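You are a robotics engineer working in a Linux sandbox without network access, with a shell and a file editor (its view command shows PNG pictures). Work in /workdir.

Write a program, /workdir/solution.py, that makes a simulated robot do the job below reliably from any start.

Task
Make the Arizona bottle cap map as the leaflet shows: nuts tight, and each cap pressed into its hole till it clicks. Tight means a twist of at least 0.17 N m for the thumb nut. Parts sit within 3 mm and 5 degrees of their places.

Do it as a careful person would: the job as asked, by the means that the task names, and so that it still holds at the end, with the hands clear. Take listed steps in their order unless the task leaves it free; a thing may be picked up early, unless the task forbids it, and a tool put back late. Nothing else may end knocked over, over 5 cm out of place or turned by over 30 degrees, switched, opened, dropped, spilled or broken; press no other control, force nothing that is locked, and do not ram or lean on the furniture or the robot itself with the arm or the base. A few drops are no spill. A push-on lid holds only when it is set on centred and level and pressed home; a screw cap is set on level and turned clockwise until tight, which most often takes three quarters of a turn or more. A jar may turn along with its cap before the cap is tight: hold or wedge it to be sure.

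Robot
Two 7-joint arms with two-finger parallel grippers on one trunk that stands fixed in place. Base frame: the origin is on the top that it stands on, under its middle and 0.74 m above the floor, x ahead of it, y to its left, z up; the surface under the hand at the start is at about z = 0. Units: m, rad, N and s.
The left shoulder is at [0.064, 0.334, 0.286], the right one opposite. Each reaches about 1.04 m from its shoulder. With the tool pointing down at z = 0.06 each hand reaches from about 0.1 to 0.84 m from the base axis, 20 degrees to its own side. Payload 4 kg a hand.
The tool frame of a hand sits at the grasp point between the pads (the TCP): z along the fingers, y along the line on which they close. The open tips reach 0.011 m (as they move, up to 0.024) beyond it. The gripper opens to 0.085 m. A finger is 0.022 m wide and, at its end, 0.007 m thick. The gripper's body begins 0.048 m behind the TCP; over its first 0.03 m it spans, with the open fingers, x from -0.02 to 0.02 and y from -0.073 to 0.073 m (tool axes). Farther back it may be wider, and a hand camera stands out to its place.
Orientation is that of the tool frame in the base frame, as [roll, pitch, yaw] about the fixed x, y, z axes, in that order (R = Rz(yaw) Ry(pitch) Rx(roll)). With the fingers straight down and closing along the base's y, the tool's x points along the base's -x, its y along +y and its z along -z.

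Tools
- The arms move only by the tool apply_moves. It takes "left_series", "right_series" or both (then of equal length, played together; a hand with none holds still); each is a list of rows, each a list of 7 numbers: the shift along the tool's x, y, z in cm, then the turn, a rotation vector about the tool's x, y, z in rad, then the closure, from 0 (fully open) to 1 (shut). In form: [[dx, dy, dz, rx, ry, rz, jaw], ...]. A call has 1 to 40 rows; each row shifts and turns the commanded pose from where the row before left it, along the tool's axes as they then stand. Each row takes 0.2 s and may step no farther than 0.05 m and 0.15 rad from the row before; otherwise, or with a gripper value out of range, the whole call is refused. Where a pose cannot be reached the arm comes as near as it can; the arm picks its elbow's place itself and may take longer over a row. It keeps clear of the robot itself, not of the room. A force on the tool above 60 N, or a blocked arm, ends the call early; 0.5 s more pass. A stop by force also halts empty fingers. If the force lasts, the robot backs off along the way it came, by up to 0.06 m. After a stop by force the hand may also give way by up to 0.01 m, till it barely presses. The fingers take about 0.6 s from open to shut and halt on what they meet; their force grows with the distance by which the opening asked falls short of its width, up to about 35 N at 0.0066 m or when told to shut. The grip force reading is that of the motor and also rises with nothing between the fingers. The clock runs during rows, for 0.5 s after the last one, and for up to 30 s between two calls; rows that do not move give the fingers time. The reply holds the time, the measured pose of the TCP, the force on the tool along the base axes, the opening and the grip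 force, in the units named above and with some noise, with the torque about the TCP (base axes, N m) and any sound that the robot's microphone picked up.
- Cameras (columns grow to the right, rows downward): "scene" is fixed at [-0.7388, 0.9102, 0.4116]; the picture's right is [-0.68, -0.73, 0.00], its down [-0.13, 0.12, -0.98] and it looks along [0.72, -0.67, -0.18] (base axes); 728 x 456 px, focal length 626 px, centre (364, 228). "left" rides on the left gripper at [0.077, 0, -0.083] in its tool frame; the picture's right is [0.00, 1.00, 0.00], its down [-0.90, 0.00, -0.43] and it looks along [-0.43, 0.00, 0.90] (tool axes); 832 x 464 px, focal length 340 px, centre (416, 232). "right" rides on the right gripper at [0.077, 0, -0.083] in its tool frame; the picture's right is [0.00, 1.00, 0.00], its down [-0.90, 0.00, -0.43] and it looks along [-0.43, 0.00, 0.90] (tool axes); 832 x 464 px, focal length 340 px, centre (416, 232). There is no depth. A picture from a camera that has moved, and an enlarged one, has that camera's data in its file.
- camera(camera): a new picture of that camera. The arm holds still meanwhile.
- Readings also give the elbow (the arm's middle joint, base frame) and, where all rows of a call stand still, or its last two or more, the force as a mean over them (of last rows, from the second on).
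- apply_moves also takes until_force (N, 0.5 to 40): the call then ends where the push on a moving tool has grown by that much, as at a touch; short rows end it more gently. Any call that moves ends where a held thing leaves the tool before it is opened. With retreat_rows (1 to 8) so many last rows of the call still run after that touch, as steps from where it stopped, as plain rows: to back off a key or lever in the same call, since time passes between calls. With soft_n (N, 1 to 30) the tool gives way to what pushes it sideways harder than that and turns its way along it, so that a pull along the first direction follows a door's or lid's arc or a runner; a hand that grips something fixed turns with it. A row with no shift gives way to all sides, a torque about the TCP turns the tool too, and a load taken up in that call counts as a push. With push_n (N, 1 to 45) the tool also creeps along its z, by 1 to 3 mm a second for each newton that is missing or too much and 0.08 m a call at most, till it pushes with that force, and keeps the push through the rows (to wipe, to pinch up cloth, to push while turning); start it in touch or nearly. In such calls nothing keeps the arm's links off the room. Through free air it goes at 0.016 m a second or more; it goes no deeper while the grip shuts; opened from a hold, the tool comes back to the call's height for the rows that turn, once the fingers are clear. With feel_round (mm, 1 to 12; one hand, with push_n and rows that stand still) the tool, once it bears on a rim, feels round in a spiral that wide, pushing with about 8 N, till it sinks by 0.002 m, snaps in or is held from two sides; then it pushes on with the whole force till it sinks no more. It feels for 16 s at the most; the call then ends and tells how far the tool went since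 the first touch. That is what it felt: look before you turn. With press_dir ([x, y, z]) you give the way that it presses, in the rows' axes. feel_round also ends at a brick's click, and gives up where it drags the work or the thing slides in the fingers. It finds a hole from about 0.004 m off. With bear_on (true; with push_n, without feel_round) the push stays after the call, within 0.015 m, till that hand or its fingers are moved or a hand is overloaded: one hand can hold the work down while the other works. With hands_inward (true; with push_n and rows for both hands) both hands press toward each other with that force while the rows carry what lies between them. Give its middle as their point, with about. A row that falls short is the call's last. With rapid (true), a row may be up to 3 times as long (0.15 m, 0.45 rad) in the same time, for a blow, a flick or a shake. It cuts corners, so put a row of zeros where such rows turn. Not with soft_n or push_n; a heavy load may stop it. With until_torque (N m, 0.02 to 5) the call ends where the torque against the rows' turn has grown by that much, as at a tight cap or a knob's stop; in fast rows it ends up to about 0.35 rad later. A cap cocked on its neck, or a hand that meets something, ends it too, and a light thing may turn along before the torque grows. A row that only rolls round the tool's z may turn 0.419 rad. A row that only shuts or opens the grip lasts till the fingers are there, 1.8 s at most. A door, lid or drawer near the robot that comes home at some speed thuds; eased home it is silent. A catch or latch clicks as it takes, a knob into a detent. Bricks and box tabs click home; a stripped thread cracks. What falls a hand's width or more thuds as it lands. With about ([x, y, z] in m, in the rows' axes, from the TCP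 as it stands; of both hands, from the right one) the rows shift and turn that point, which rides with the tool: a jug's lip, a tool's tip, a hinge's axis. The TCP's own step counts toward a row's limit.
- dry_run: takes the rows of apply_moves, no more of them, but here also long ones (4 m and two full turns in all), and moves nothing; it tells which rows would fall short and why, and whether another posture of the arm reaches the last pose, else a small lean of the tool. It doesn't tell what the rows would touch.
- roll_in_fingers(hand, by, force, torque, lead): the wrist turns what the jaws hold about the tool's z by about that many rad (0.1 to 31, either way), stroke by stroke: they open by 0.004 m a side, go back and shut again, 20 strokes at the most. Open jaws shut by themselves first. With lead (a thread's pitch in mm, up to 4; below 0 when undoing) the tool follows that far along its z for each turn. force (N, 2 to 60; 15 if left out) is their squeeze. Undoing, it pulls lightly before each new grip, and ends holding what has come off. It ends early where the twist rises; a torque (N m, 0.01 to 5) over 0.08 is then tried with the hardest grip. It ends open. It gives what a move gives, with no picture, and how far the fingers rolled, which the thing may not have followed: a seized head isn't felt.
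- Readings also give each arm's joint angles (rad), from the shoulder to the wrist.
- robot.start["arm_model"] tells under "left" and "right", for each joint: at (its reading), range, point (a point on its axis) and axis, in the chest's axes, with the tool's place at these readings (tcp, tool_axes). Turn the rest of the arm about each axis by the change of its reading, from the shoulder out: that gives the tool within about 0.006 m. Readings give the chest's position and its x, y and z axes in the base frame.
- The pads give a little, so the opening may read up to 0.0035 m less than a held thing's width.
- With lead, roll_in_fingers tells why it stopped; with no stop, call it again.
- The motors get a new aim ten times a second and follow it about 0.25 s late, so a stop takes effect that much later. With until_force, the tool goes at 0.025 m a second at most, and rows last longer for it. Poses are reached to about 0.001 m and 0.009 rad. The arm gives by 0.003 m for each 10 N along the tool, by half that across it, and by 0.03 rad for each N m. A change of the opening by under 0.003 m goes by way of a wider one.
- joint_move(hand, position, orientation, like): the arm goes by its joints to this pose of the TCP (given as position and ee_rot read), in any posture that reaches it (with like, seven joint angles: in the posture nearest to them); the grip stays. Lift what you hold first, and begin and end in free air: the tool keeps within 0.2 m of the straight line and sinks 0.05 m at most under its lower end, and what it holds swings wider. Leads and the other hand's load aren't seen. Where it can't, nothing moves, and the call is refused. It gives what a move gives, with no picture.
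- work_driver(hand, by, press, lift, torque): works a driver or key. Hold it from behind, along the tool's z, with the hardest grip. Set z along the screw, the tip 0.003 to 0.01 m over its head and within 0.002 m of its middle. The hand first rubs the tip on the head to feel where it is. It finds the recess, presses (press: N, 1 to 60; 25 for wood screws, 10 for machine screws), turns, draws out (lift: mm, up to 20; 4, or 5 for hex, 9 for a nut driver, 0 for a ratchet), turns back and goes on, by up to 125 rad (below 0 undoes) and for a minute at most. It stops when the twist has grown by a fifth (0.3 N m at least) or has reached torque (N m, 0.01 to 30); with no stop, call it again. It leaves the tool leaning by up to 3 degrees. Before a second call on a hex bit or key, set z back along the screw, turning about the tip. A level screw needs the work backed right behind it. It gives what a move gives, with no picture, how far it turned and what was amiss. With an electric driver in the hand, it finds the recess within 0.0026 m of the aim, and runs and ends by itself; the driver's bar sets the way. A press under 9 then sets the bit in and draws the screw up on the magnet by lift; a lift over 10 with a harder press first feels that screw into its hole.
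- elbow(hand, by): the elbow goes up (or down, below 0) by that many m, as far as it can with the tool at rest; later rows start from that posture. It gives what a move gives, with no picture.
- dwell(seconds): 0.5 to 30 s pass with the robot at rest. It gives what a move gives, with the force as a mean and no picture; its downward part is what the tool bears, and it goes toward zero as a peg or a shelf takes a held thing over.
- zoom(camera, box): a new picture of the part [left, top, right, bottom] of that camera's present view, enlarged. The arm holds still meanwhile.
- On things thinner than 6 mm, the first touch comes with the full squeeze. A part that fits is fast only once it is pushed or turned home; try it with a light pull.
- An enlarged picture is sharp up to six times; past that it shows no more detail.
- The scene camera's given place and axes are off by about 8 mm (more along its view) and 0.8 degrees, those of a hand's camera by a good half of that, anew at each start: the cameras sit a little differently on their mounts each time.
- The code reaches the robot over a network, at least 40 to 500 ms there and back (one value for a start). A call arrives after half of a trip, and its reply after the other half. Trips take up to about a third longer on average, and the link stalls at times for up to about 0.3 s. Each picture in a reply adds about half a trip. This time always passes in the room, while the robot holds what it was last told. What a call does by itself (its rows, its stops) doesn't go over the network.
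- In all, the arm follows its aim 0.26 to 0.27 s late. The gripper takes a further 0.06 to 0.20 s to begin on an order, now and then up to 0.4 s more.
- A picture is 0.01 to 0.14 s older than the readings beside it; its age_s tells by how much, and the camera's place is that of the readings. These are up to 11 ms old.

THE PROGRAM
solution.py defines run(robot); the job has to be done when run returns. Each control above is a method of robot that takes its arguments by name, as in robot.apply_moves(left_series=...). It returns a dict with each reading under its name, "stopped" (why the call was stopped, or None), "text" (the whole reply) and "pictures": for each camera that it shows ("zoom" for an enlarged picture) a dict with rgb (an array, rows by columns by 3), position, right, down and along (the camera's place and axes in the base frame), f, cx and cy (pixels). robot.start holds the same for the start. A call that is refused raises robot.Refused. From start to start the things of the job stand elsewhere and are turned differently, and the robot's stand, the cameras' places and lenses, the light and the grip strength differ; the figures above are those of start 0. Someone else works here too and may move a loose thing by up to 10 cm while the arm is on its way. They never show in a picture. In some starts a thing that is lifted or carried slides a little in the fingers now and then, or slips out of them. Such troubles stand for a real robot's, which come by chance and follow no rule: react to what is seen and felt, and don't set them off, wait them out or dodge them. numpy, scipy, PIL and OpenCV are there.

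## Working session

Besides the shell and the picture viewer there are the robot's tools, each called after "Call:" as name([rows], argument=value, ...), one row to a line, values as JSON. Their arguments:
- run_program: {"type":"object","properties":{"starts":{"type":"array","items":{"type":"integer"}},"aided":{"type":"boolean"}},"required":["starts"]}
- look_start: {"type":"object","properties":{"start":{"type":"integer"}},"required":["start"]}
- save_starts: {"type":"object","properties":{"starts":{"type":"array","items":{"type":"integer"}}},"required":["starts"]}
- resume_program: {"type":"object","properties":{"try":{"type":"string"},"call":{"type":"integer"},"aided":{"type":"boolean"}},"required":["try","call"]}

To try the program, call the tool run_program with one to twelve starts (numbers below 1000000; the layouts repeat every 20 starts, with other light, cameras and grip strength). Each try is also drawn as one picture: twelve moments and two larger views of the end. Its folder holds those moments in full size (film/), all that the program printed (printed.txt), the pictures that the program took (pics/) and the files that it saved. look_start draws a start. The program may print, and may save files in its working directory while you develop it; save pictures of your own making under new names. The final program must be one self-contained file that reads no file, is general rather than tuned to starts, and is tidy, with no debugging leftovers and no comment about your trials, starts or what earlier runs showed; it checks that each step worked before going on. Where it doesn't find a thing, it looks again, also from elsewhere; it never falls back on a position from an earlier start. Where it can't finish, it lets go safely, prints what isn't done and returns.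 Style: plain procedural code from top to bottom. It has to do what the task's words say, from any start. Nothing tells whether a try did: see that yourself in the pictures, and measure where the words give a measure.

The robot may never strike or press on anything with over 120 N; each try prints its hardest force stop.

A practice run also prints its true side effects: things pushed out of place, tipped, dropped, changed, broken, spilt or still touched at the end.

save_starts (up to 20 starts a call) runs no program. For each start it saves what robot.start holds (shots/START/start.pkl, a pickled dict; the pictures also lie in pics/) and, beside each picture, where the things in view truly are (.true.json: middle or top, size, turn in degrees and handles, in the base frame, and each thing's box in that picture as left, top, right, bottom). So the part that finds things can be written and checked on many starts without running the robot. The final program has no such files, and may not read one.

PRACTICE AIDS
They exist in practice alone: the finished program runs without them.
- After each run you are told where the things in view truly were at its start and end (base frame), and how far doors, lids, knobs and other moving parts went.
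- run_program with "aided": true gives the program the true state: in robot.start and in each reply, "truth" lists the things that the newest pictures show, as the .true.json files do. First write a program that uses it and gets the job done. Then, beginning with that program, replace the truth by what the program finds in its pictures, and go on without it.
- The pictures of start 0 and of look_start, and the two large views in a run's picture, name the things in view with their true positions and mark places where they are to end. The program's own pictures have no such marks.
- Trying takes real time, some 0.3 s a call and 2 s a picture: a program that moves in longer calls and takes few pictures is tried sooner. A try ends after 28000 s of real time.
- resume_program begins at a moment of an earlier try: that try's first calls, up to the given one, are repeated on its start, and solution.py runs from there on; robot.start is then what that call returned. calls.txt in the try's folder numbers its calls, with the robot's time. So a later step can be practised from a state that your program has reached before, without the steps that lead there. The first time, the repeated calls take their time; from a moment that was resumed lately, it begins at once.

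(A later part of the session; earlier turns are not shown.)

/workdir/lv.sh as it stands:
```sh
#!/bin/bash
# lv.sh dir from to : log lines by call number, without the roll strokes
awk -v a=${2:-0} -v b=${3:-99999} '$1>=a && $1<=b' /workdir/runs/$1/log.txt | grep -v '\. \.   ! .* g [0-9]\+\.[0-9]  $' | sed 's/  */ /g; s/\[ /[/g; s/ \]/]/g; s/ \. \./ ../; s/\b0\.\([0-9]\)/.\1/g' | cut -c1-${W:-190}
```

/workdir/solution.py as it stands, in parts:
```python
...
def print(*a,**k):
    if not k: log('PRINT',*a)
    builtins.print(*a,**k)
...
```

View /workdir/runs/031_start0/film.png

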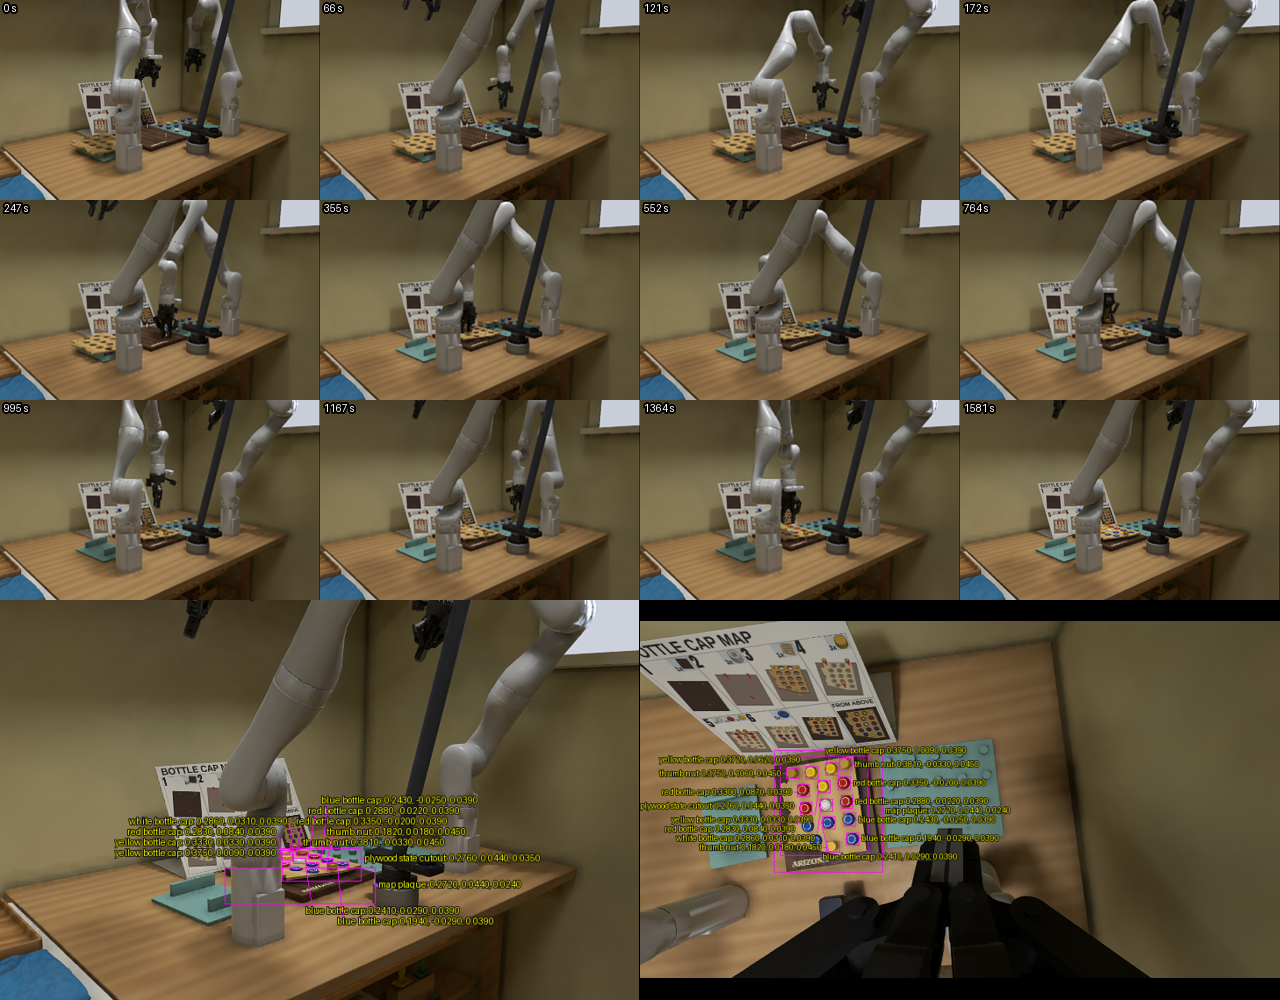

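```bash
cd /workdir && ./lv.sh 031_start0 185 250 | head -40; echo; ./lv.sh 031_start0 500 575
```

```text
 188 365.7 . = identify V188 [.4352 -.384 .0075] .0220 [nut] nut([.4352 -.384 .0075] .78) -> nut([.435 -.3836 .0075] .74) 
 197 375.4 . ! r z .0285 F [-.3, .1, .0] Mz .01 w .0244 g 34.8 
 199 379.5 . = pick nut([.435 -.3836 .0075] .74) plan(right .15 lean 0 side 0 tcp [.435 -.3836 .0284]) -> True 
 199 379.5 . = plan_roll plan(right .07 lean 0 side 0 tcp [.3738 .1059 .0674]) -> [[.9444 .7041 0. 1.4368 -.0001 1.0007 1.8],3.6000] 
 202 386.4 . = fit_board [V202] [.2752 .0456 -1.5292] .0380 -> [[.2752 .0448 -1.529],.5934] 
 203 386.4 . = find_stud right 0 -> None [.2751 .0452 -1.529]
 206 389.1 . = refit_held -> None held(nut [-0. -.0005 .021] ax [-.011 -.002 -1.])
 207 392.4 . = lower [.3737 .1055 .0455] .0170 4 .1000 -> .0092 
 207 392.4 PRINT nut 1: the nut does not go onto its stud
 207 392.4 > back_off [.3737 .1055 .0455]
 208 393.7 . > set_down [.3737 .1055 .0455]
 209 393.7 .. = refit_held -> None held(nut [-0. -.0004 .0209] ax [-.01 -0. -1.])
 209 393.7 .. = plan_set_down [.3737 .1055 .0455] -> plan(right 2.86 lean -1 side 135 tcp [.4851 -.2495 .0284]) 
 219 413.1 > locate_map
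 222 417.5 . = fit_board [V222] [.2751 .0452 -1.529] .0380 -> [[.2748 .0442 -1.5284],.5739] 
 222 417.5 > fit_nut nut 0
 222 417.5 . = best_grip nut [.3733 .1045 .0455] .0000 -> plan(right .06 lean 0 side 135 tcp [.485 -.25 .0284]) 
 226 424.2 . = identify V226 [.485 -.25 .0075] .0220 [nut] nut([.485 -.25 .0075] .00) -> nut([.4857 -.2503 .0075] .68) 
 238 436.3 . ! r z .0286 F [.2, .6, -.7] Mz .01 w .0243 g 35.2 
 240 440.5 . = pick nut([.4857 -.2503 .0075] .68) plan(right .06 lean 0 side 135 tcp [.4857 -.2503 .0284]) -> True 
 240 440.5 . = plan_roll plan(right .05 lean 0 side 150 tcp [.3733 .1045 .0674]) -> [[.9436 .7013 0. 1.4424 -.0001 .9978 1.8],3.6000] 
 243 444.9 . = fit_board [V243] [.2748 .0442 -1.5284] .0380 -> [[.275 .0449 -1.529],.5865] 
 244 444.9 . = find_stud right 0 -> None [.275 .0452 -1.529]
 246 446.7 . = refit_held -> None held(nut [-.0004 -.0005 .0213] ax [-.009 -.005 -1.])
 247 450.3 . = lower [.3736 .1055 .0455] .0170 4 .1000 -> .0057 
 247 450.3 . > screw_down right 3.6000

 503 930.0 . ! r z .0655 F [.6, -.1, 2.1] Mz -.01 w .0003 g 25.1 stopped in row 19 (right hand): the force on the tool changed by as much as was asked; the commanded pose now ['heard: snap']
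 503 934.6 . = touch right [.3301 .0861 .0421] 18 -> .0414 
 504 935.9 > fit_cap red 5
 504 935.9 . = best_grip red [.2833 .084 .039] .0000 -> plan(left .29 lean 0 side 180 tcp [.2512 -.2554 .0384]) 
 509 947.7 . = identify V509 [.2512 -.2554 .0211] .0220 [red] red([.2512 -.2554 .0211] .00) -> red([.2512 -.2555 .0212] .42) 
 518 957.2 . ! l z .0386 F [-.1, .1, .4] Mz .03 w .0301 g 9.8 
 520 961.3 . = pick red([.2512 -.2555 .0212] .42) plan(left .29 lean 0 side 180 tcp [.2512 -.2555 .0384]) -> True 
 520 961.3 . = plan_put [.2833 .084 .039] -> plan(left .12 lean 0 side -105 tcp [.2833 .0838 .0636]) 
 522 964.9 . = fit_board [V522] [.2762 .0436 -1.5255] .0380 -> [[.2763 .0437 -1.5224],.5730] 
 526 968.2 . = refit_held -> None held(red [-.0011 -.0001 .017] ax [-.001 .058 -.998])
 528 973.1 . = lower [.2833 .0841 .039] .0180 2 .3000 -> .0056 
 531 975.4 . = seen_on_seat V531 red 5 -> None 
 531 975.4 PRINT red 6: the cap does not lie in its hole
 531 975.4 > back_off [.2833 .0841 .039]
 532 977.0 > locate_map
 534 978.5 . = fit_board [V534] [.2763 .0437 -1.5224] .0380 -> [[.2763 .0438 -1.5221],.6020] 
 534 978.5 > fit_cap red 5
 535 978.5 . = seen_on_seat V535 red 5 -> cap([.282 .0845 .039] .38) 
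 538 981.7 . = fit_board [V538] [.2763 .0438 -1.5221] .0380 -> [[.2764 .0434 -1.523],.5713] 
 539 981.7 . = seen_on_seat V539 red 5 -> None 
 539 981.7 PRINT red 6: the cap does not lie in its hole
 539 981.7 > back_off [.2834 .0838 .039]
 539 981.7 > locate_map
 541 984.1 . = fit_board [V541] [.2764 .0434 -1.523] .0380 -> [[.2763 .0436 -1.5217],.5980] 
 541 984.1 > fit_cap red 5
 542 984.1 . = seen_on_seat V542 red 5 -> cap([.2824 .0844 .039] .38) 
 545 987.3 . = fit_board [V545] [.2763 .0436 -1.5217] .0380 -> [[.2764 .0437 -1.5224],.5745] 
 546 987.3 . = seen_on_seat V546 red 5 -> None 
 546 987.3 PRINT red 6: the cap does not lie in its hole
 546 987.3 > back_off [.2834 .0841 .039]
 546 987.3 > locate_map
 548 989.7 . = fit_board [V548] [.2764 .0437 -1.5224] .0380 -> [[.2763 .0437 -1.5225],.6141] 
 548 989.7 > fit_cap red 5
 549 989.7 . = seen_on_seat V549 red 5 -> cap([.2819 .0845 .039] .38) 
 552 993.0 . = fit_board [V552] [.2763 .0437 -1.5225] .0380 -> [[.2763 .0436 -1.5222],.5947] 
 553 993.0 . = seen_on_seat V553 red 5 -> None 
 553 993.0 PRINT red 6: the cap does not lie in its hole
 553 993.0 > back_off [.2833 .084 .039]
 553 993.0 > locate_map
 555 995.3 . = fit_board [V555] [.2763 .0436 -1.5222] .0380 -> [[.2763 .0437 -1.5224],.6080] 
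 555 995.3 > fit_cap red 5
 556 995.3 . = seen_on_seat V556 red 5 -> cap([.282 .0845 .039] .38) 
 559 998.5 . = fit_board [V559] [.2763 .0437 -1.5224] .0380 -> [[.2762 .0436 -1.523],.5968] 
 560 998.5 . = seen_on_seat V560 red 5 -> cap([.282 .0841 .039] .30) 
 567 1009.1 . = touch left [.2833 .084 .0421] 18 -> .0431 
 571 1011.8 . ! l z .0655 F [-.1, .0, 3.0] Mz .0 w .0 g 24.8 stopped in row 21 (left hand): the force on the tool changed by as much as was asked; the commanded pose now l ['heard: snap']
 571 1016.8 . = touch left [.2833 .084 .0421] 30 -> .0414 
 572 1018.1 > fit_cap yellow 0
 572 1018.1 . = best_grip yellow [.3721 .0613 .039] .0000 -> plan(left .06 lean 0 side -165 tcp [.3791 -.1934 .0384]) 
 575 1023.5 . = identify V575 [.3791 -.1934 .0211] .0220 [yellow] yellow([.3791 -.1934 .0211] .00) -> yellow([.3793 -.1935 .0212] .38) 
```

```bash
cd /workdir && grep -n "fit_nut\|PRINT" runs/031_start5/log.txt | head -5; awk '$1>=200 && $1<=340' runs/031_start5/log.txt | sed 's/  */ /g' | cut -c1-170 | head -90
```

```text
67: 176  354.8 > fit_nut nut 0
120: 288  588.0 PRINT nut 1: the nut is not screwed down
124: 290  593.2 > fit_nut nut 0
171: 380  821.1 PRINT nut 1: the nut is not screwed down
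175: 382  825.5 > fit_nut nut 0
 205 389.1 . = lower [0.4319 0.1694 0.0455] 0.0170 4 0.1000 -> 0.0067 
 205 389.1 . > screw_down left 3.6000
 206 389.1 . . ! l z 0.0726 F [0.3, 0.2, 0.3] Mz 0.01 w 0.0248 g 7.1 
 207 390.0 . . ! l z 0.073 F [-0.1, -0.3, 0.2] Mz 0.0 w 0.0248 g 6.4 
 210 398.0 . . ! l z 0.0666 F [-0.9, -0.1, 0.0] Mz -0.02 w 0.0247 g 3.8 
 211 399.1 . . ! l z 0.0663 F [-0.1, -0.2, -1.1] Mz -0.04 w 0.0244 g 4.3 
 214 406.9 . . ! l z 0.0661 F [-1.8, -0.3, 0.3] Mz -0.05 w 0.0246 g 4.5 
 215 408.1 . . ! l z 0.0661 F [-1.9, -1.3, -0.1] Mz 0.04 w 0.0246 g 3.8 
 218 416.2 . . ! l z 0.0668 F [-2.2, 0.4, 1.1] Mz 0.0 w 0.0246 g 4.1 
 219 417.4 . . ! l z 0.0661 F [-2.6, -1.7, -0.2] Mz 0.06 w 0.0247 g 5.4 
 222 425.1 . . ! l z 0.0654 F [-1.7, 0.6, -0.4] Mz 0.05 w 0.0245 g 3.5 
 223 426.4 . . ! l z 0.065 F [0.1, -1.3, -0.9] Mz -0.06 w 0.0248 g 3.1 
 226 435.8 . . ! l z 0.0664 F [-1.4, 0.5, -0.2] Mz 0.02 w 0.025 g 4.2 
 227 437.1 . . ! l z 0.0662 F [-0.2, -0.6, -1.9] Mz 0.01 w 0.025 g 5.1 
 230 446.6 . . ! l z 0.0664 F [-2.3, 1.0, 0.5] Mz 0.02 w 0.0241 g 5.3 
 231 447.7 . . ! l z 0.0657 F [-1.3, 0.3, -0.1] Mz -0.02 w 0.0241 g 5.2 
 234 455.8 . . ! l z 0.0654 F [-1.1, 0.5, 0.9] Mz 0.05 w 0.0246 g 4.8 
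 235 456.9 . . ! l z 0.0649 F [-1.7, -0.7, 0.1] Mz -0.02 w 0.0247 g 4.2 
 238 464.7 . . ! l z 0.0671 F [-1.8, 0.5, 0.7] Mz 0.01 w 0.0251 g 4.2 
 239 465.8 . . ! l z 0.0661 F [0.5, 0.4, -0.4] Mz -0.02 w 0.0243 g 3.5 
 242 475.3 . . ! l z 0.0668 F [-2.0, -1.0, 0.1] Mz 0.05 w 0.0246 g 4.2 
 243 476.4 . . ! l z 0.0661 F [-0.7, -0.7, 0.4] Mz -0.01 w 0.0247 g 4.8 
 246 484.3 . . ! l z 0.0657 F [-1.0, 0.5, -0.2] Mz 0.01 w 0.0246 g 3.9 
 247 485.4 . . ! l z 0.0662 F [0.0, -0.4, -0.4] Mz 0.0 w 0.0246 g 5.1 
 250 494.3 . . ! l z 0.066 F [-0.8, -0.4, -0.5] Mz 0.06 w 0.0247 g 5.1 
 251 495.4 . . ! l z 0.0663 F [0.4, 1.4, -0.2] Mz 0.01 w 0.0247 g 4.3 
 254 504.8 . . ! l z 0.0661 F [-0.9, 0.4, 0.1] Mz -0.01 w 0.0249 g 5.8 
 255 505.9 . . ! l z 0.066 F [0.7, 0.0, 0.3] Mz -0.03 w 0.0249 g 5.3 
 258 515.5 . . ! l z 0.0664 F [-0.5, 1.1, 0.4] Mz 0.02 w 0.0248 g 5.4 
 259 516.6 . . ! l z 0.067 F [-1.6, -1.1, -0.2] Mz 0.09 w 0.0248 g 5.1 
 262 526.1 . . ! l z 0.0652 F [0.7, -1.2, 1.2] Mz 0.05 w 0.0246 g 5.2 
 263 527.4 . . ! l z 0.0661 F [0.4, 0.3, 2.8] Mz 0.05 w 0.0246 g 5.1 
 266 537.1 . . ! l z 0.0665 F [-1.3, 0.0, -0.3] Mz 0.02 w 0.025 g 4.2 
 267 538.4 . . ! l z 0.0671 F [0.9, 0.7, 0.8] Mz 0.06 w 0.025 g 4.6 
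 270 548.0 . . ! l z 0.0663 F [0.5, 0.0, -1.4] Mz 0.02 w 0.0247 g 5.0 
 271 549.1 . . ! l z 0.0672 F [-0.3, -0.1, 2.2] Mz -0.02 w 0.0247 g 4.9 
 274 558.7 . . ! l z 0.0654 F [1.7, -0.2, -1.1] Mz 0.0 w 0.0249 g 4.2 
 275 559.8 . . ! l z 0.0658 F [-1.3, -0.7, 0.8] Mz -0.02 w 0.0249 g 4.5 
 278 569.4 . . ! l z 0.0666 F [0.5, -0.5, 0.0] Mz -0.02 w 0.0244 g 4.9 
 279 570.5 . . ! l z 0.0655 F [0.8, -0.3, 0.3] Mz -0.05 w 0.0244 g 4.5 stopped in row 3 (left hand): the held thing left the tool; the commanded pose is now the measured 
 282 573.7 . . ! l z 0.0669 F [-0.8, -0.7, 0.3] Mz 0.13 w 0.0245 g 20.4 
 283 574.8 . . ! l z 0.0667 F [0.4, -0.7, -0.5] Mz 0.22 w 0.0245 g 20.5 
 285 585.2 . < screw_down -> False 
 288 588.0 . = fit_board [V288] [ 0.3302 0.1147 -1.5841] 0.0380 -> [[ 0.3299 0.1152 -1.5874],0.6582] 
 288 588.0 PRINT nut 1: the nut is not screwed down
 288 588.0 > back_off [0.4319 0.1697 0.0455]
 288 588.0 > locate_map
 290 593.2 . = fit_board [V290] [ 0.3299 0.1152 -1.5874] 0.0380 -> [[ 0.3298 0.1154 -1.588 ],0.6452] 
 290 593.2 > fit_nut nut 0
 291 593.2 . = seen_on_seat V291 nut 0 -> nut([0.4326 0.17 0.0455] 0.64) 
 291 593.2 . = plan_roll plan(left 0.02 lean 0 side 105 tcp [0.4318 0.1697 0.0674]) -> [[ 0.4047 0.4595 0. 1.9137 0.0001 0.7686 -1.8 ],3.6000] 
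 294 597.3 . = fit_board [V294] [ 0.3298 0.1154 -1.588 ] 0.0380 -> [[ 0.3296 0.1151 -1.5882],0.6878] 
 297 602.0 . > screw_down left 3.6000
 298 602.0 . . ! l z 0.0661 F [2.4, -1.0, -0.2] Mz 0.04 w 0.0246 g 4.4 
 299 603.3 . . ! l z 0.0674 F [-0.9, 0.5, 0.8] Mz -0.02 w 0.0249 g 4.5 
 302 613.0 . . ! l z 0.0672 F [0.7, 0.6, 1.7] Mz 0.06 w 0.0241 g 3.8 
 303 614.1 . . ! l z 0.0673 F [-0.6, -0.2, 3.5] Mz 0.04 w 0.0241 g 4.0 
 306 624.2 . . ! l z 0.067 F [1.5, -0.3, 0.0] Mz -0.02 w 0.0246 g 3.8 
 307 625.3 . . ! l z 0.0668 F [-1.3, -0.9, 0.9] Mz -0.01 w 0.0246 g 4.4 
 310 635.3 . . ! l z 0.0672 F [0.4, -0.3, -0.1] Mz 0.01 w 0.0244 g 3.8 
 311 636.5 . . ! l z 0.0672 F [1.5, 0.9, 0.4] Mz 0.01 w 0.0244 g 4.0 
 314 646.6 . . ! l z 0.0664 F [-0.1, 0.1, -0.5] Mz -0.01 w 0.0244 g 3.9 
 315 647.7 . . ! l z 0.067 F [0.5, -0.2, 0.7] Mz -0.04 w 0.0244 g 4.3 
 318 657.4 . . ! l z 0.0666 F [0.9, 1.5, 0.2] Mz 0.02 w 0.0246 g 4.3 
 319 658.5 . . ! l z 0.0668 F [0.3, -0.7, 0.6] Mz -0.05 w 0.0246 g 4.0 
 322 668.1 . . ! l z 0.0664 F [2.5, 0.1, 0.1] Mz 0.01 w 0.0246 g 3.9 
 323 669.2 . . ! l z 0.0673 F [0.1, -0.3, 0.7] Mz -0.04 w 0.0246 g 3.8 
 326 679.2 . . ! l z 0.0656 F [1.6, -1.0, -0.2] Mz 0.04 w 0.0241 g 4.3 
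 327 680.3 . . ! l z 0.0659 F [0.1, -0.3, 0.5] Mz -0.03 w 0.0241 g 4.8 
 330 691.1 . . ! l z 0.0667 F [-0.2, 0.2, 0.5] Mz -0.02 w 0.0244 g 3.8 
 331 692.2 . . ! l z 0.067 F [-1.2, 0.2, 1.4] Mz -0.02 w 0.0244 g 4.4 
 334 702.6 . . ! l z 0.0669 F [0.3, 0.1, 0.4] Mz 0.03 w 0.0243 g 4.1 
 335 703.9 . . ! l z 0.0656 F [-1.2, -0.4, 1.0] Mz -0.01 w 0.0243 g 4.3 stopped in row 3 (left hand): the held thing left the tool; the commanded pose is now the measured
 338 707.3 . . ! l z 0.0676 F [-2.7, -0.5, 0.4] Mz 0.04 w 0.0246 g 20.7 
 339 708.6 . . ! l z 0.0673 F [0.8, 0.1, 0.7] Mz 0.18 w 0.0246 g 20.8 
```

```bash
cd /workdir && grep "g 2[0-9]\.[0-9]" runs/031_start5/log.txt | sed 's/  */ /g' | cut -c1-130 | head -30; for s in 0 5 12 17; do echo $s; grep -h " g [0-9][0-9]\.[0-9] *$" runs/031_start$s/log.txt | awk '{for(i=1;i<=NF;i++) if($i=="!") h=$(i+1); if($NF>m[h]) m[h]=$NF} END{for(k in m) print k,m[k]}'; done; grep -h "as much as\|torque\|twist" runs/031_start{0,12}/log.txt | grep -v snap | sed 's/  */ /g' | cut -c1-150 | head -14; ls runs | tr '\n' ' ' | cut -c1-900
```

```text
 60 165.8 . ! l z 0.0376 F [0.1, 0.3, -0.5] Mz 0.0 w 0.0173 g 21.1 
 91 212.9 . ! l z 0.0289 F [-0.4, 1.5, 0.4] Mz 0.0 w 0.0179 g 20.6 
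 120 262.8 . ! r z 0.0289 F [-0.9, -0.5, 0.0] Mz 0.02 w 0.0182 g 20.7 
 160 330.4 . . ! l z 0.0555 F [0.8, 0.4, 0.4] Mz -0.01 w 0.0365 g 20.8 
 189 369.6 . ! l z 0.0387 F [-0.1, -0.2, 0.3] Mz -0.02 w 0.0248 g 21.2 
 282 573.7 . . ! l z 0.0669 F [-0.8, -0.7, 0.3] Mz 0.13 w 0.0245 g 20.4 
 283 574.8 . . ! l z 0.0667 F [0.4, -0.7, -0.5] Mz 0.22 w 0.0245 g 20.5 
 338 707.3 . . ! l z 0.0676 F [-2.7, -0.5, 0.4] Mz 0.04 w 0.0246 g 20.7 
 339 708.6 . . ! l z 0.0673 F [0.8, 0.1, 0.7] Mz 0.18 w 0.0246 g 20.8 
 362 773.2 . . ! l z 0.0662 F [0.9, 0.1, 0.5] Mz 0.01 w 0.0251 g 21.1 
 363 774.3 . . ! l z 0.0661 F [0.2, 0.3, -0.3] Mz 0.13 w 0.0251 g 20.7 
 401 856.2 . . ! l z 0.0664 F [-1.9, 0.2, -0.6] Mz 0.04 w 0.0245 g 20.1 
 402 857.3 . . ! l z 0.066 F [-1.9, 1.6, 0.9] Mz 0.16 w 0.0245 g 21.3 
 445 973.6 . . ! l z 0.0666 F [0.8, -0.3, -0.3] Mz -0.06 w 0.0248 g 20.9 
 446 974.9 . . ! l z 0.0663 F [0.9, 0.4, -4.3] Mz 0.12 w 0.0248 g 21.0 
 465 1030.1 . . ! l z 0.0667 F [-0.7, 0.9, -1.1] Mz 0.02 w 0.0249 g 20.9 
 466 1031.2 . . ! l z 0.0663 F [0.8, -0.9, -0.2] Mz 0.19 w 0.0249 g 20.8 
 504 1109.3 . . ! l z 0.0666 F [1.7, 0.3, 0.1] Mz 0.0 w 0.025 g 21.4 
 505 1110.4 . . ! l z 0.0664 F [0.1, 0.0, 1.0] Mz 0.22 w 0.025 g 21.0 
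 516 1140.9 . . ! l z 0.0661 F [1.8, -0.5, -0.8] Mz 0.08 w 0.0247 g 21.0 
 517 1142.2 . . ! l z 0.0659 F [0.8, -0.9, -0.6] Mz 0.1 w 0.0247 g 20.6 
 524 1164.2 . . ! l z 0.0668 F [0.2, -0.8, 2.2] Mz -0.01 w 0.0248 g 20.6 
 525 1165.5 . . ! l z 0.0662 F [0.9, -0.7, 0.4] Mz 0.18 w 0.0248 g 20.9 
 603 1367.7 . . ! l z 0.0668 F [3.3, 0.6, -0.2] Mz 0.0 w 0.0246 g 20.6 
 604 1368.8 . . ! l z 0.0664 F [2.0, -1.6, 0.8] Mz 0.21 w 0.0246 g 21.0 
 674 1547.8 . . ! l z 0.0668 F [0.1, 0.2, 0.3] Mz 0.08 w 0.0251 g 20.9 
 675 1548.9 . . ! l z 0.0669 F [-0.6, -0.6, 0.0] Mz 0.23 w 0.0251 g 21.1 
 746 1740.6 . . ! l z 0.0664 F [-0.8, 1.4, 0.6] Mz -0.01 w 0.0248 g 20.9 
 747 1741.9 . . ! l z 0.0664 F [0.2, -0.5, 0.0] Mz 0.14 w 0.0248 g 20.5 
 793 1849.8 . . ! l z 0.0667 F [-1.4, 0.2, 0.4] Mz 0.03 w 0.0249 g 21.4 
0
l 35.2
r 35.2
5
l 21.4
r 20.7
12
l 35.1
r 35.4
17
l 33.0
r 32.5
 289 548.8 . . ! r z 0.0663 F [-1.4, -0.2, -1.0] Mz -0.06 w 0.0245 g 10.3 stopped in row 11 (right hand): the torque grew by the amount asked; the com
 293 557.6 . . ! r z 0.0672 F [0.1, -1.0, 0.1] Mz 0.01 w 0.0243 g 34.8 stopped in row 10 (right hand): the torque grew by the amount asked; the comman
 377 709.9 . . ! r z 0.0677 F [-0.9, -0.2, -0.5] Mz -0.06 w 0.0244 g 11.5 stopped in row 13 (right hand): the torque grew by the amount asked; the com
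 381 719.1 . . ! r z 0.0662 F [0.9, 1.2, 0.6] Mz -0.12 w 0.0247 g 35.4 stopped in row 15 (right hand): the torque grew by the amount asked; the comman
 455 861.9 . . ! r z 0.0669 F [1.2, -0.7, -0.1] Mz -0.04 w 0.0245 g 11.2 stopped in row 13 (right hand): the torque grew by the amount asked; the comm
 459 871.5 . . ! r z 0.0672 F [1.0, 0.4, -0.6] Mz -0.18 w 0.0247 g 35.0 stopped in row 15 (right hand): the torque grew by the amount asked; the comma
 275 527.3 . . ! r z 0.0671 F [-0.8, 0.5, 0.6] Mz 0.01 w 0.0245 g 8.4 stopped in row 13 (right hand): the torque grew by the amount asked; the command
 279 536.8 . . ! r z 0.0665 F [0.2, 0.9, -0.1] Mz -0.18 w 0.0247 g 34.9 stopped in row 20 (right hand): the torque grew by the amount asked; the comma
 399 747.2 . . ! l z 0.0669 F [0.5, -0.3, 0.3] Mz -0.09 w 0.025 g 8.8 stopped in row 13 (left hand): the torque grew by the amount asked; the commande
 403 756.2 . . ! l z 0.0676 F [-0.3, 0.5, 0.9] Mz -0.1 w 0.0248 g 35.1 stopped in row 11 (left hand): the torque grew by the amount asked; the command
 537 998.2 . . ! l z 0.0666 F [-0.3, -0.4, 0.1] Mz -0.04 w 0.0251 g 8.4 stopped in row 13 (left hand): the torque grew by the amount asked; the comman
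 541 1007.7 . . ! l z 0.0675 F [-0.1, 0.0, 0.1] Mz -0.12 w 0.0249 g 35.2 stopped in row 9 (left hand): the torque grew by the amount asked; the comman
002_start1 003_start0 004_start5 005_start5 006_start5 007_start5 008_start14 009_start0 009_start1 009_start16 010_start0 010_start1 010_start2 010_start3 010_start4 010_start5 010_start6 010_start7 010_start8 010_start9 011_start10 011_start11 011_start12 011_start13 011_start14 011_start15 011_start16 011_start17 011_start18 011_start19 012_start5 013_start5 014_start5 015_start5 016_start5 017_start5 018_start5 019_start5 020_start5 021_start5 022_start5 023_start5 024_start0 024_start10 024_start12 024_start17 024_start6 024_start8 025_start0 026_start12 026_start17 026_start3 026_start5 027_start0 027_start1 027_start2 027_start3 028_start0 028_start1 028_start2 028_start3 029_start0 029_start1 029_start2 029_start6 030_start0 030_start1 030_start2 031_start0 031_start12 031_start17 031_start5 
```

```bash
cd /workdir && grep -n -i "twist\|roll" runs/017_start5/printed.txt | cut -c1-260 | head -20; grep -n "roll_in" runs/017_start5/calls.txt | head
```

```text
145:145 208.9 s roll_in_fingers
147:147 211.4 s roll_in_fingers
149:149 213.9 s roll_in_fingers
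173:173 289.9 s roll_in_fingers
175:175 339.1 s roll_in_fingers
177:177 397.2 s roll_in_fingers
179:179 455.8 s roll_in_fingers
```

```bash
cd /workdir && sed -n '255,259p' runs/031_start5/calls.txt; grep "^25[4-8] " runs/031_start5/moves.txt | cut -c1-200; cat > e14.py <<'EOF'
import numpy as np
from scipy.spatial.transform import Rotation
def run(robot):
    H='left'
    def yaw():
        r=robot.camera(camera=H)
        T=[t for t in r['truth'] if 'nut' in t['name'] and t['centre'][2]>.04]; P=[t for t in r['truth'] if 'plaque' in t['name']]
        return [(t['yaw'],t['centre'][2]) for t in T],[(t['yaw'],t['centre'][:2]) for t in P]
    def mv(rows,**k): return robot.apply_moves(left_series=rows,**k)
    def show(tag,r,pic=True): print(tag,'wrist %.3f'%r[H+'_ee_rot'][2],'M',r[H+'_moment'],'F',r[H+'_contact_force'],'w',r[H+'_gripper_width'],'g',r[H+'_grasp_force'],(r['stopped'] or '')[:70],yaw() if pic else '')
    O=1-.034/.085
    r=mv([[0]*6+[O]]*6);show('open',r);print(r['text'])
    r=mv([[0]*6+[1]]);r=mv([[0]*6+[1]]*6);show('shut',r)
    for i in range(22):
        r=mv([[0,0,0,0,0,.025,1]]*2+[[0]*6+[1]]*6);show('cw',r,i%2)
    r=mv([[0]*6+[O]]);r=mv([[0]*6+[O]]*6);show('open',r)
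    r=mv([[0,0,0,0,0,-.3,O]]*3)
    for tq in (.2,.26,.35):
        r=robot.roll_in_fingers(hand=H,by=1.0,force=60,torque=tq,lead=1);show('rif %.2f'%tq,r);print('   ',[l for l in r['text'].split('\n') if 'roll' in l])
    r=mv([[0]*6+[1]]);r=mv([[0]*6+[1]]*6);show('shut',r)
    for i in range(16):
        r=mv([[0,0,0,0,0,-.02,1]]*2+[[0]*6+[1]]*6);show('ccw',r,i%2)
    for i in range(3):
        r=mv([[0,0,0,0,0,.025,1]]*32,until_torque=.17);show('ut',r)
        r=mv([[0]*6+[1]]*6);show(' still',r,False)
    r=mv([[0]*6+[O]]);show('open',r)
EOF
cp e14.py solution.py
```

```text
255 511.0 s apply_moves
256 512.1 s apply_moves
257 515.5 s apply_moves
258 516.6 s apply_moves
259 521.7 s apply_moves
254 505.9 a l 1 p [0.4316, 0.1695, 0.0661] F [-0.9, 0.4, 0.1] M [-0.03, -0.01, -0.01] w 0.0249 g 5.8 j [1.08, 0.8, 1.05, 2.0, -0.92, 0.9, -0.93]  
255 511.0 a l 13 p [0.4315, 0.1695, 0.066] F [0.7, 0.0, 0.3] M [0.03, 0.04, -0.03] w 0.0249 g 5.3 j [0.14, 0.62, -0.37, 1.97, 0.37, 0.62, 1.44]  
256 512.1 a l 1 p [0.4315, 0.1695, 0.0659] F [-0.5, -0.2, 0.3] M [0.0, 0.01, 0.0] w 0.0344 g 0.0 j [0.14, 0.62, -0.37, 1.97, 0.37, 0.62, 1.44]  
257 515.5 a l 9 p [0.4317, 0.1688, 0.0667] F [0.7, 0.0, -0.4] M [0.04, 0.01, 0.03] w 0.0344 g 0.1 j [1.14, 0.88, 1.17, 2.01, -1.01, 1.0, -0.84]  
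258 516.6 a l 1 p [0.4315, 0.1691, 0.0664] F [-0.5, 1.1, 0.4] M [-0.03, -0.03, 0.02] w 0.0248 g 5.4 j [1.14, 0.87, 1.17, 2.01, -1.01, 1.0, -0.84]  
```

Call:
resume_program(try="031_start5", call=257, aided=true)

```text
start 5: the program ran to its end; ended at 663 s after 86 calls; force stops 0; side effects: none; picture: runs/032_start5/film.png
truly, at the start (base frame, m): map plaque middle [0.325, 0.113, 0.024], turned -91.0 degrees; plywood state cutout middle [0.329, 0.378, 0.041], turned -85.0 degrees; spacer middle [0.262, -0.401, 0.006], turned -81.0 degrees; spacer middle [0.313, -0.27, 0.016], turned 101.0 degrees; spacer middle [0.586, -0.182, 0.006], turned -130.0 degrees; thumb nut middle [0.253, -0.132, 0.018], turned 137.0 degrees; thumb nut middle [0.153, -0.101, 0.008], turned -142.0 degrees; thumb nut middle [0.522, -0.298, 0.008], turned 142.0 degrees; yellow bottle cap middle [0.429, -0.143, 0.021], turned 0.0 degrees; yellow bottle cap middle [0.365, -0.329, 0.021], turned 0.0 degrees; red bottle cap middle [0.429, -0.081, 0.021], turned 0.0 degrees; yellow bottle cap middle [0.429, -0.205, 0.021], turned 0.0 degrees; red bottle cap middle [0.301, -0.205, 0.021], turned 0.0 degrees; red bottle cap middle [0.365, -0.205, 0.021], turned 0.0 degrees; white bottle cap middle [0.301, -0.081, 0.021], turned 0.0 degrees; red bottle cap middle [0.365, -0.267, 0.021], turned 0.0 degrees
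truly, at the end (base frame, m): map plaque middle [0.325, 0.114, 0.024], turned -91.0 degrees; plywood state cutout middle [0.329, 0.115, 0.035], turned -91.0 degrees; thumb nut middle [0.432, 0.17, 0.045], turned -151.0 degrees; thumb nut middle [0.153, -0.101, 0.008], turned -142.0 degrees; thumb nut middle [0.522, -0.298, 0.008], turned 142.0 degrees; yellow bottle cap middle [0.429, -0.143, 0.021], turned 0.0 degrees; yellow bottle cap middle [0.365, -0.329, 0.021], turned 0.0 degrees; red bottle cap middle [0.429, -0.081, 0.021], turned 0.0 degrees; yellow bottle cap middle [0.429, -0.205, 0.021], turned 0.0 degrees; red bottle cap middle [0.301, -0.205, 0.021], turned 0.0 degrees; red bottle cap middle [0.365, -0.205, 0.021], turned 0.0 degrees; white bottle cap middle [0.301, -0.081, 0.021], turned 0.0 degrees; red bottle cap middle [0.365, -0.267, 0.021], turned 0.0 degrees; blue bottle cap middle [0.365, -0.143, 0.021], turned 0.0 degrees; blue bottle cap middle [0.429, -0.329, 0.021], turned 0.0 degrees; blue bottle cap middle [0.429, -0.267, 0.021], turned 0.0 degrees
F [0.0, -0.4, 0.6] w 0.0246 g 21.2  
ccw wrist -1.728 M [-0.05, -0.06, -0.09] F [0.5, -0.6, -2.0] w 0.0246 g 20.7  ([(-158.0, 0.045)], [(-91.0, [0.325, 0.114])])
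ccw wrist -1.684 M [0.07, 0.04, -0.08] F [0.0, 0.6, -0.7] w 0.0246 g 20.8  
ccw wrist -1.648 M [0.0, -0.06, -0.12] F [-0.4, -0.7, -0.9] w 0.0246 g 20.3  ([(-157.0, 0.045)], [(-91.0, [0.325, 0.114])])
ccw wrist -1.608 M [0.01, -0.05, -0.14] F [0.2, -0.2, -0.1] w 0.0246 g 20.6  
ccw wrist -1.567 M [0.01, -0.09, -0.14] F [0.0, -0.2, 0.3] w 0.0246 g 21.3  ([(-157.0, 0.045)], [(-91.0, [0.325, 0.114])])
ccw wrist -1.527 M [-0.03, -0.06, -0.13] F [0.0, 0.3, 0.1] w 0.0246 g 20.3  
ccw wrist -1.485 M [0.06, -0.03, -0.09] F [0.1, -0.4, 0.3] w 0.0246 g 21.2  ([(-156.0, 0.045)], [(-91.0, [0.325, 0.114])])
ccw wrist -1.442 M [-0.03, -0.06, -0.07] F [-0.2, -0.6, 0.6] w 0.0246 g 20.6  
ccw wrist -1.402 M [-0.01, 0.06, -0.04] F [0.4, 0.6, 0.0] w 0.0246 g 20.8  ([(-156.0, 0.045)], [(-91.0, [0.325, 0.114])])
ccw wrist -1.366 M [0.03, 0.01, -0.16] F [0.5, -0.5, -0.4] w 0.0246 g 21.0  
ccw wrist -1.326 M [0.01, 0.05, -0.09] F [0.6, 0.3, -0.9] w 0.0246 g 20.8  ([(-155.0, 0.045)], [(-91.0, [0.325, 0.114])])
ccw wrist -1.285 M [-0.04, 0.01, -0.11] F [-0.4, 0.7, -0.2] w 0.0246 g 21.3  
ccw wrist -1.243 M [0.0, 0.04, -0.04] F [-0.3, 0.8, 0.4] w 0.0246 g 20.8  ([(-152.0, 0.045)], [(-91.0, [0.325, 0.114])])
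ccw wrist -1.206 M [-0.01, 0.02, -0.08] F [0.1, 0.3, 0.4] w 0.0246 g 21.0  
ccw wrist -1.161 M [-0.02, 0.0, -0.01] F [0.3, -0.1, -0.5] w 0.0246 g 21.0  ([(-147.0, 0.045)], [(-91.0, [0.325, 0.114])])
ut wrist -1.349 M [0.0, -0.02, -0.1] F [-0.6, -0.7, 0.0] w 0.0245 g 20.9 stopped in row 9 (left hand): the torque grew by the amount asked; the ([(-149.0, 0.045)], [(-91.0, [0.325, 0.114])])
 still wrist -1.344 M [0.04, 0.03, -0.01] F [0.0, 0.8, 2.0] w 0.0245 g 20.2  
ut wrist -1.358 M [-0.03, -0.01, 0.03] F [-0.4, -0.1, 1.1] w 0.0245 g 21.0 stopped in row 3 (left hand): the torque grew by the amount asked; the ([(-150.0, 0.045)], [(-91.0, [0.325, 0.114])])
 still wrist -1.358 M [0.02, 0.03, -0.02] F [-0.2, -0.1, 0.0] w 0.0245 g 20.4  
ut wrist -1.384 M [-0.01, -0.01, -0.15] F [-0.7, 0.0, 1.0] w 0.0245 g 21.4 stopped in row 3 (left hand): the torque grew by the amount asked; the ([(-151.0, 0.045)], [(-91.0, [0.325, 0.114])])
 still wrist -1.379 M [-0.04, 0.02, -0.02] F [-0.2, -1.2, 0.3] w 0.0245 g 20.5  
open wrist -1.379 M [0.02, -0.04, 0.0] F [-0.5, -0.6, -0.4] w 0.0342 g 0.1  ([(-151.0, 0.045)], [(-91.0, [0.325, 0.114])])
```

```bash
cd /workdir; sed 's/\[(-91.0, \[0.325, 0.114\])\]//; s/, 0.045)//' runs/032_start5/printed.txt | cut -c1-200 | head -56
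```

```text
open wrist 1.391 M [-0.01, -0.03, 0.01] F [1.0, 0.9, -0.2] w 0.0346 g 0.0  ([(-151.0], )
clock: 517.4
left_position: [0.4315, 0.1694, 0.0665]
left_ee_rot: [3.136, 0.002, 1.391]
left_contact_force: [1.0, 0.9, -0.2]
left_mean force: [0.05, -0.28, 0.07]
left_moment: [-0.01, -0.03, 0.01]
left_gripper_width: 0.0346
left_grasp_force: 0.0
left_joint angles: [1.138, 0.874, 1.169, 2.007, -1.005, 0.995, -0.838]
left_elbow: [0.2053, 0.037, 0.551]
right_position: [0.2048, -0.3286, 0.5673]
right_ee_rot: [3.065, -0.483, 0.164]
right_contact_force: [0.0, -0.1, 0.7]
right_mean force: [-0.13, 0.2, 0.16]
right_moment: [0.0, -0.03, 0.01]
right_gripper_width: 0.0279
right_grasp_force: 0.1
right_joint angles: [0.005, -0.599, 0.0, 1.45, 0.002, 1.801, 0.141]
right_elbow: [-0.1767, -0.3373, 0.6343]
left joints allow a turn about the tool's z of: [5.934, -2.443]
chest position: [-0.0, 0.0004, 0.2858]
chest axes: [[1.0, 0.0, 0.0], [0.0, 1.0, 0.0], [0.0, 0.0, 1.0]]
shut wrist 1.400 M [-0.03, -0.15, 0.04] F [0.2, -0.4, 1.2] w 0.0249 g 21.4  ([(-151.0], )
cw wrist 1.347 M [0.02, 0.1, 0.05] F [0.0, -0.5, 0.0] w 0.0249 g 20.7  
cw wrist 1.300 M [0.03, 0.01, 0.1] F [1.0, 0.8, 1.2] w 0.0249 g 21.3  ([(-152.0], )
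cw wrist 1.248 M [-0.02, -0.08, 0.07] F [0.3, 0.1, 0.8] w 0.0249 g 20.8  
cw wrist 1.196 M [-0.03, 0.06, 0.0] F [-0.7, -1.0, 0.5] w 0.0249 g 21.2  ([(-153.0], )
cw wrist 1.150 M [0.04, 0.13, 0.04] F [0.4, -1.2, 1.5] w 0.0249 g 21.1  
cw wrist 1.094 M [0.06, 0.06, 0.02] F [-0.4, 0.3, 0.8] w 0.0245 g 20.7  ([(-153.0], )
cw wrist 1.049 M [-0.01, -0.01, 0.04] F [-0.8, -0.8, -0.2] w 0.0245 g 20.2  
cw wrist 1.000 M [0.03, 0.03, 0.04] F [0.5, 0.0, -0.5] w 0.0245 g 21.5  ([(-153.0], )
cw wrist 0.946 M [0.04, 0.07, 0.1] F [-1.2, -0.3, 0.6] w 0.0251 g 20.8  
cw wrist 0.899 M [-0.02, -0.02, 0.12] F [0.2, 0.7, 0.3] w 0.0251 g 20.6  ([(-154.0], )
cw wrist 0.854 M [0.01, -0.02, 0.11] F [-0.8, -0.4, 0.5] w 0.0251 g 20.9  
cw wrist 0.803 M [0.01, 0.02, 0.07] F [0.2, -0.2, -0.4] w 0.0251 g 20.8  ([(-154.0], )
cw wrist 0.751 M [0.02, 0.06, 0.09] F [0.9, -0.6, 0.3] w 0.0251 g 21.1  
cw wrist 0.702 M [0.01, -0.03, 0.13] F [0.9, -0.5, 0.4] w 0.0244 g 21.0  ([(-155.0], )
cw wrist 0.651 M [0.02, 0.04, 0.09] F [1.6, 0.1, 1.5] w 0.0244 g 20.6  
cw wrist 0.602 M [-0.05, 0.04, 0.09] F [-0.2, -0.6, 0.4] w 0.0244 g 21.1  ([(-155.0], )
cw wrist 0.546 M [0.08, 0.04, 0.12] F [0.4, -0.2, 0.0] w 0.0247 g 20.8  
cw wrist 0.501 M [0.07, 0.03, -0.03] F [-0.2, -0.6, 0.2] w 0.0247 g 20.8  ([(-156.0], )
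cw wrist 0.450 M [0.05, -0.01, 0.03] F [-0.1, 0.1, -0.5] w 0.0247 g 21.0  
cw wrist 0.398 M [0.01, -0.01, 0.04] F [0.9, 0.2, -1.8] w 0.0247 g 21.0  ([(-156.0], )
cw wrist 0.347 M [0.0, -0.04, 0.09] F [0.2, -0.2, -0.4] w 0.0247 g 21.2  
cw wrist 0.297 M [-0.06, -0.01, 0.03] F [-0.3, 0.0, -1.3] w 0.0247 g 21.1  ([(-156.0], )
open wrist 0.297 M [-0.03, 0.01, -0.02] F [0.8, 0.1, -0.1] w 0.0342 g 0.0  ([(-156.0], )
rif 0.20 wrist 0.197 M [0.0, -0.03, 0.01] F [0.8, -0.4, -0.6] w 0.0379 g 0.1  ([(-157.0], )
    ['fingers rolled: 0.995']
rif 0.26 wrist -0.803 M [0.0, 0.02, -0.01] F [0.4, 0.7, -0.4] w 0.0378 g 0.1  ([(-157.0], )
    ['fingers rolled: 0.995']
rif 0.35 wrist -1.808 M [0.01, 0.0, 0.02] F [1.0, 0.4, 0.4] w 0.0366 g 0.0  ([(-158.0], )
    ['fingers rolled: 0.995']
shut wrist -1.806 M [-0.07, -0.09, 0.05] F [-0.8, -0.3, 0.1] w 0.0246 g 20.6  ([(-158.0], )
ccw wrist -1.768 M [-0.06, -0.12, -0.02] F [0.0, -0.4, 0.6] w 0.0246 g 21.2  
ccw wrist -1.728 M [-0.05, -0.06, -0.09] F [0.5, -0.6, -2.0] w 0.0246 g 20.7  ([(-158.0], )
```

```bash
cd /workdir && cat > e15.py <<'EOF'
import numpy as np
def run(robot):
    H=HAND
    def yaw():
        r=robot.camera(camera=H)
        T=[t for t in r['truth'] if 'nut' in t['name'] and t['centre'][2]>.04]; P=[t for t in r['truth'] if 'plaque' in t['name']]
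        return [t['yaw'] for t in T+P]
    def mv(rows,**k): return robot.apply_moves(**{H+'_series':rows},**k)
    def show(tag,r,pic=True): print(tag,'wr %.3f'%r[H+'_ee_rot'][2],'Mz',r[H+'_moment'][2],'Fz',r[H+'_contact_force'][2],(r['stopped'] or '')[11:17],yaw() if pic else '')
    O=1-.034/.085
    def back(r):
        d=(W0-r[H+'_ee_rot'][2]+np.pi)%(2*np.pi)-np.pi
        return mv([[0,0,0,0,0,-d/4,O]]*4)
    r=mv([[0]*6+[O]]*2);W0=r[H+'_ee_rot'][2];show('open',r)
    r=mv([[0,0,0,0,0,.4,O]]*2);W0=r[H+'_ee_rot'][2]
    def loosen(a):
        mv([[0]*6+[1]]);r=mv([[0,0,0,0,0,-a/20,1]]*20);mv([[0]*6+[O]]);show('loosened',back(r))
    loosen(.9)
    for tq in (.04,.07,.1,.13,.16,.19,.22,.25,.28,.32,.36):
        r0=mv([[0]*6+[1]]);r=mv([[0,0,0,0,0,.02,1]]*40,until_torque=tq);show('ut %.2f base %.2f'%(tq,r0[H+'_moment'][2]),r,False)
        r=mv([[0]*6+[O]]);show('    ',back(r))
        if r0[H+'_grasp_force']<25 and tq>.27: break
    if PRESS:
        J=1-.013/.085
        for F in (25,44):
            loosen(1.1)
            mv([[0,0,-2,0,0,0,O]]);mv([[0]*6+[J]]);r=mv([[0,0,.1,0,0,0,J]]*14,until_force=5);print('z',r[H+'_position'])
            r=mv([[0]*6+[J]]*8,push_n=F,bear_on=True);show('pushed',r,False)
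            for tq in (.1,.16,.22,.28,.34):
                r=mv([[0]*6+[J]]*4+[[0,0,0,0,0,.02,J]]*30,push_n=F,until_torque=tq);show('press %d ut %.2f'%(F,tq),r)
                mv([[0,0,-2,0,0,0,J]]);r=mv([[0]*6+[O]]);back(r);mv([[0]*6+[J]]);r=mv([[0,0,.1,0,0,0,J]]*30,until_force=5)
                r=mv([[0]*6+[J]]*8,push_n=F,bear_on=True)
            r=mv([[0,0,-2,0,0,0,J]]);r=mv([[0]*6+[O]]);r=back(r);mv([[0,0,(r[H+'_position'][2]-.0665)*100/4,0,0,0,O]]*4)
EOF
(echo "HAND='left';PRESS=True"; cat e15.py) > solution.py
```

```text
(no output)
```

Call:
resume_program(try="031_start5", call=257, aided=true)

```text
start 5: the program ran to its end; ended at 836 s after 159 calls; force stops 0; side effects: map nut is still touched; picture: runs/033_start5/film.png
truly, at the start (base frame, m): map plaque middle [0.325, 0.113, 0.024], turned -91.0 degrees; plywood state cutout middle [0.329, 0.378, 0.041], turned -85.0 degrees; spacer middle [0.262, -0.401, 0.006], turned -81.0 degrees; spacer middle [0.313, -0.27, 0.016], turned 101.0 degrees; spacer middle [0.586, -0.182, 0.006], turned -130.0 degrees; thumb nut middle [0.253, -0.132, 0.018], turned 137.0 degrees; thumb nut middle [0.153, -0.101, 0.008], turned -142.0 degrees; thumb nut middle [0.522, -0.298, 0.008], turned 142.0 degrees; yellow bottle cap middle [0.429, -0.143, 0.021], turned 0.0 degrees; yellow bottle cap middle [0.365, -0.329, 0.021], turned 0.0 degrees; red bottle cap middle [0.429, -0.081, 0.021], turned 0.0 degrees; yellow bottle cap middle [0.429, -0.205, 0.021], turned 0.0 degrees; red bottle cap middle [0.301, -0.205, 0.021], turned 0.0 degrees; red bottle cap middle [0.365, -0.205, 0.021], turned 0.0 degrees; white bottle cap middle [0.301, -0.081, 0.021], turned 0.0 degrees; red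 bottle cap middle [0.365, -0.267, 0.021], turned 0.0 degrees
truly, at the end (base frame, m): map plaque middle [0.326, 0.114, 0.024], turned -91.0 degrees; plywood state cutout middle [0.33, 0.115, 0.035], turned -91.0 degrees; thumb nut middle [0.433, 0.169, 0.045], turned -156.0 degrees; thumb nut middle [0.153, -0.101, 0.008], turned -142.0 degrees; thumb nut middle [0.522, -0.298, 0.008], turned 142.0 degrees; yellow bottle cap middle [0.429, -0.143, 0.021], turned 0.0 degrees; yellow bottle cap middle [0.365, -0.329, 0.021], turned 0.0 degrees; red bottle cap middle [0.429, -0.081, 0.021], turned 0.0 degrees; yellow bottle cap middle [0.429, -0.205, 0.021], turned 0.0 degrees; red bottle cap middle [0.301, -0.205, 0.021], turned 0.0 degrees; red bottle cap middle [0.365, -0.205, 0.021], turned 0.0 degrees; white bottle cap middle [0.301, -0.081, 0.021], turned 0.0 degrees; red bottle cap middle [0.365, -0.267, 0.021], turned 0.0 degrees; blue bottle cap middle [0.365, -0.143, 0.021], turned 0.0 degrees; blue bottle cap middle [0.429, -0.329, 0.021], turned 0.0 degrees; blue bottle cap middle [0.429, -0.267, 0.021], turned 0.0 degrees
open wr 1.391 Mz 0.01 Fz -0.2  [-151.0, -91.0]
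loosened wr 0.592 Mz -0.03 Fz 0.1  [-112.0, -91.0]
ut 0.04 base 0.05 wr 0.304 Mz 0.02 Fz 0.3 row 16 
     wr 0.590 Mz 0.0 Fz 0.0  [-129.0, -91.0]
ut 0.07 base -0.01 wr 0.380 Mz -0.07 Fz -0.5 row 12 
     wr 0.592 Mz 0.0 Fz 0.0  [-140.0, -91.0]
ut 0.10 base 0.02 wr 0.574 Mz -0.08 Fz -0.2 row 3  
     wr 0.594 Mz 0.01 Fz -0.5  [-141.0, -91.0]
ut 0.13 base 0.00 wr 0.382 Mz -0.01 Fz -0.3 row 11 
     wr 0.597 Mz 0.02 Fz 0.1  [-145.0, -91.0]
ut 0.16 base -0.04 wr 0.273 Mz -0.16 Fz -0.1 row 18 
     wr 0.591 Mz -0.02 Fz -0.1  [-149.0, -91.0]
ut 0.19 base 0.03 wr 0.180 Mz -0.13 Fz 0.3 row 22 
     wr 0.597 Mz 0.01 Fz 0.3  [-151.0, -91.0]
ut 0.22 base -0.03 wr 0.143 Mz -0.06 Fz 0.2 row 24 
     wr 0.597 Mz 0.01 Fz -0.3  [-153.0, -91.0]
ut 0.25 base 0.05 wr -0.206 Mz 0.15 Fz 0.1  
     wr 0.595 Mz 0.02 Fz 0.0  [-155.0, -91.0]
ut 0.28 base -0.04 wr -0.202 Mz 0.16 Fz -0.1  
     wr 0.597 Mz 0.01 Fz 0.4  [-157.0, -91.0]
loosened wr 0.590 Mz 0.01 Fz -0.8  [-156.0, -91.0]
z [0.4329, 0.1699, 0.0772]
pushed wr 0.595 Mz 0.0 Fz 24.4  
press 25 ut 0.10 wr 0.593 Mz 0.03 Fz 1.5 row 6  [-156.0, -91.0]
press 25 ut 0.16 wr 0.590 Mz 0.03 Fz 1.5 row 7  [-156.0, -91.0]
press 25 ut 0.22 wr 0.381 Mz 0.01 Fz 1.9 row 17 [-156.0, -91.0]
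press 25 ut 0.28 wr -0.007 Mz 0.23 Fz 25.8  [-157.0, -91.0]
press 25 ut 0.34 wr 0.002 Mz 0.26 Fz 27.4  [-157.0, -91.0]
loosened wr 0.590 Mz 0.0 Fz -0.4  [-156.0, -91.0]
z [0.434, 0.1671, 0.077]
pushed wr 0.597 Mz 0.15 Fz 43.1  
press 44 ut 0.10 wr 0.595 Mz -0.02 Fz 1.2 row 6  [-156.0, -91.0]
press 44 ut 0.16 wr 0.585 Mz 0.01 Fz 1.8 row 7  [-156.0, -91.0]
press 44 ut 0.22 wr 0.590 Mz -0.02 Fz 2.3 row 6  [-156.0, -91.0]
press 44 ut 0.28 wr 0.587 Mz 0.01 Fz 2.0 row 7  [-156.0, -91.0]
press 44 ut 0.34 wr 0.588 Mz 0.0 Fz 2.5 row 6  [-156.0, -91.0]
```

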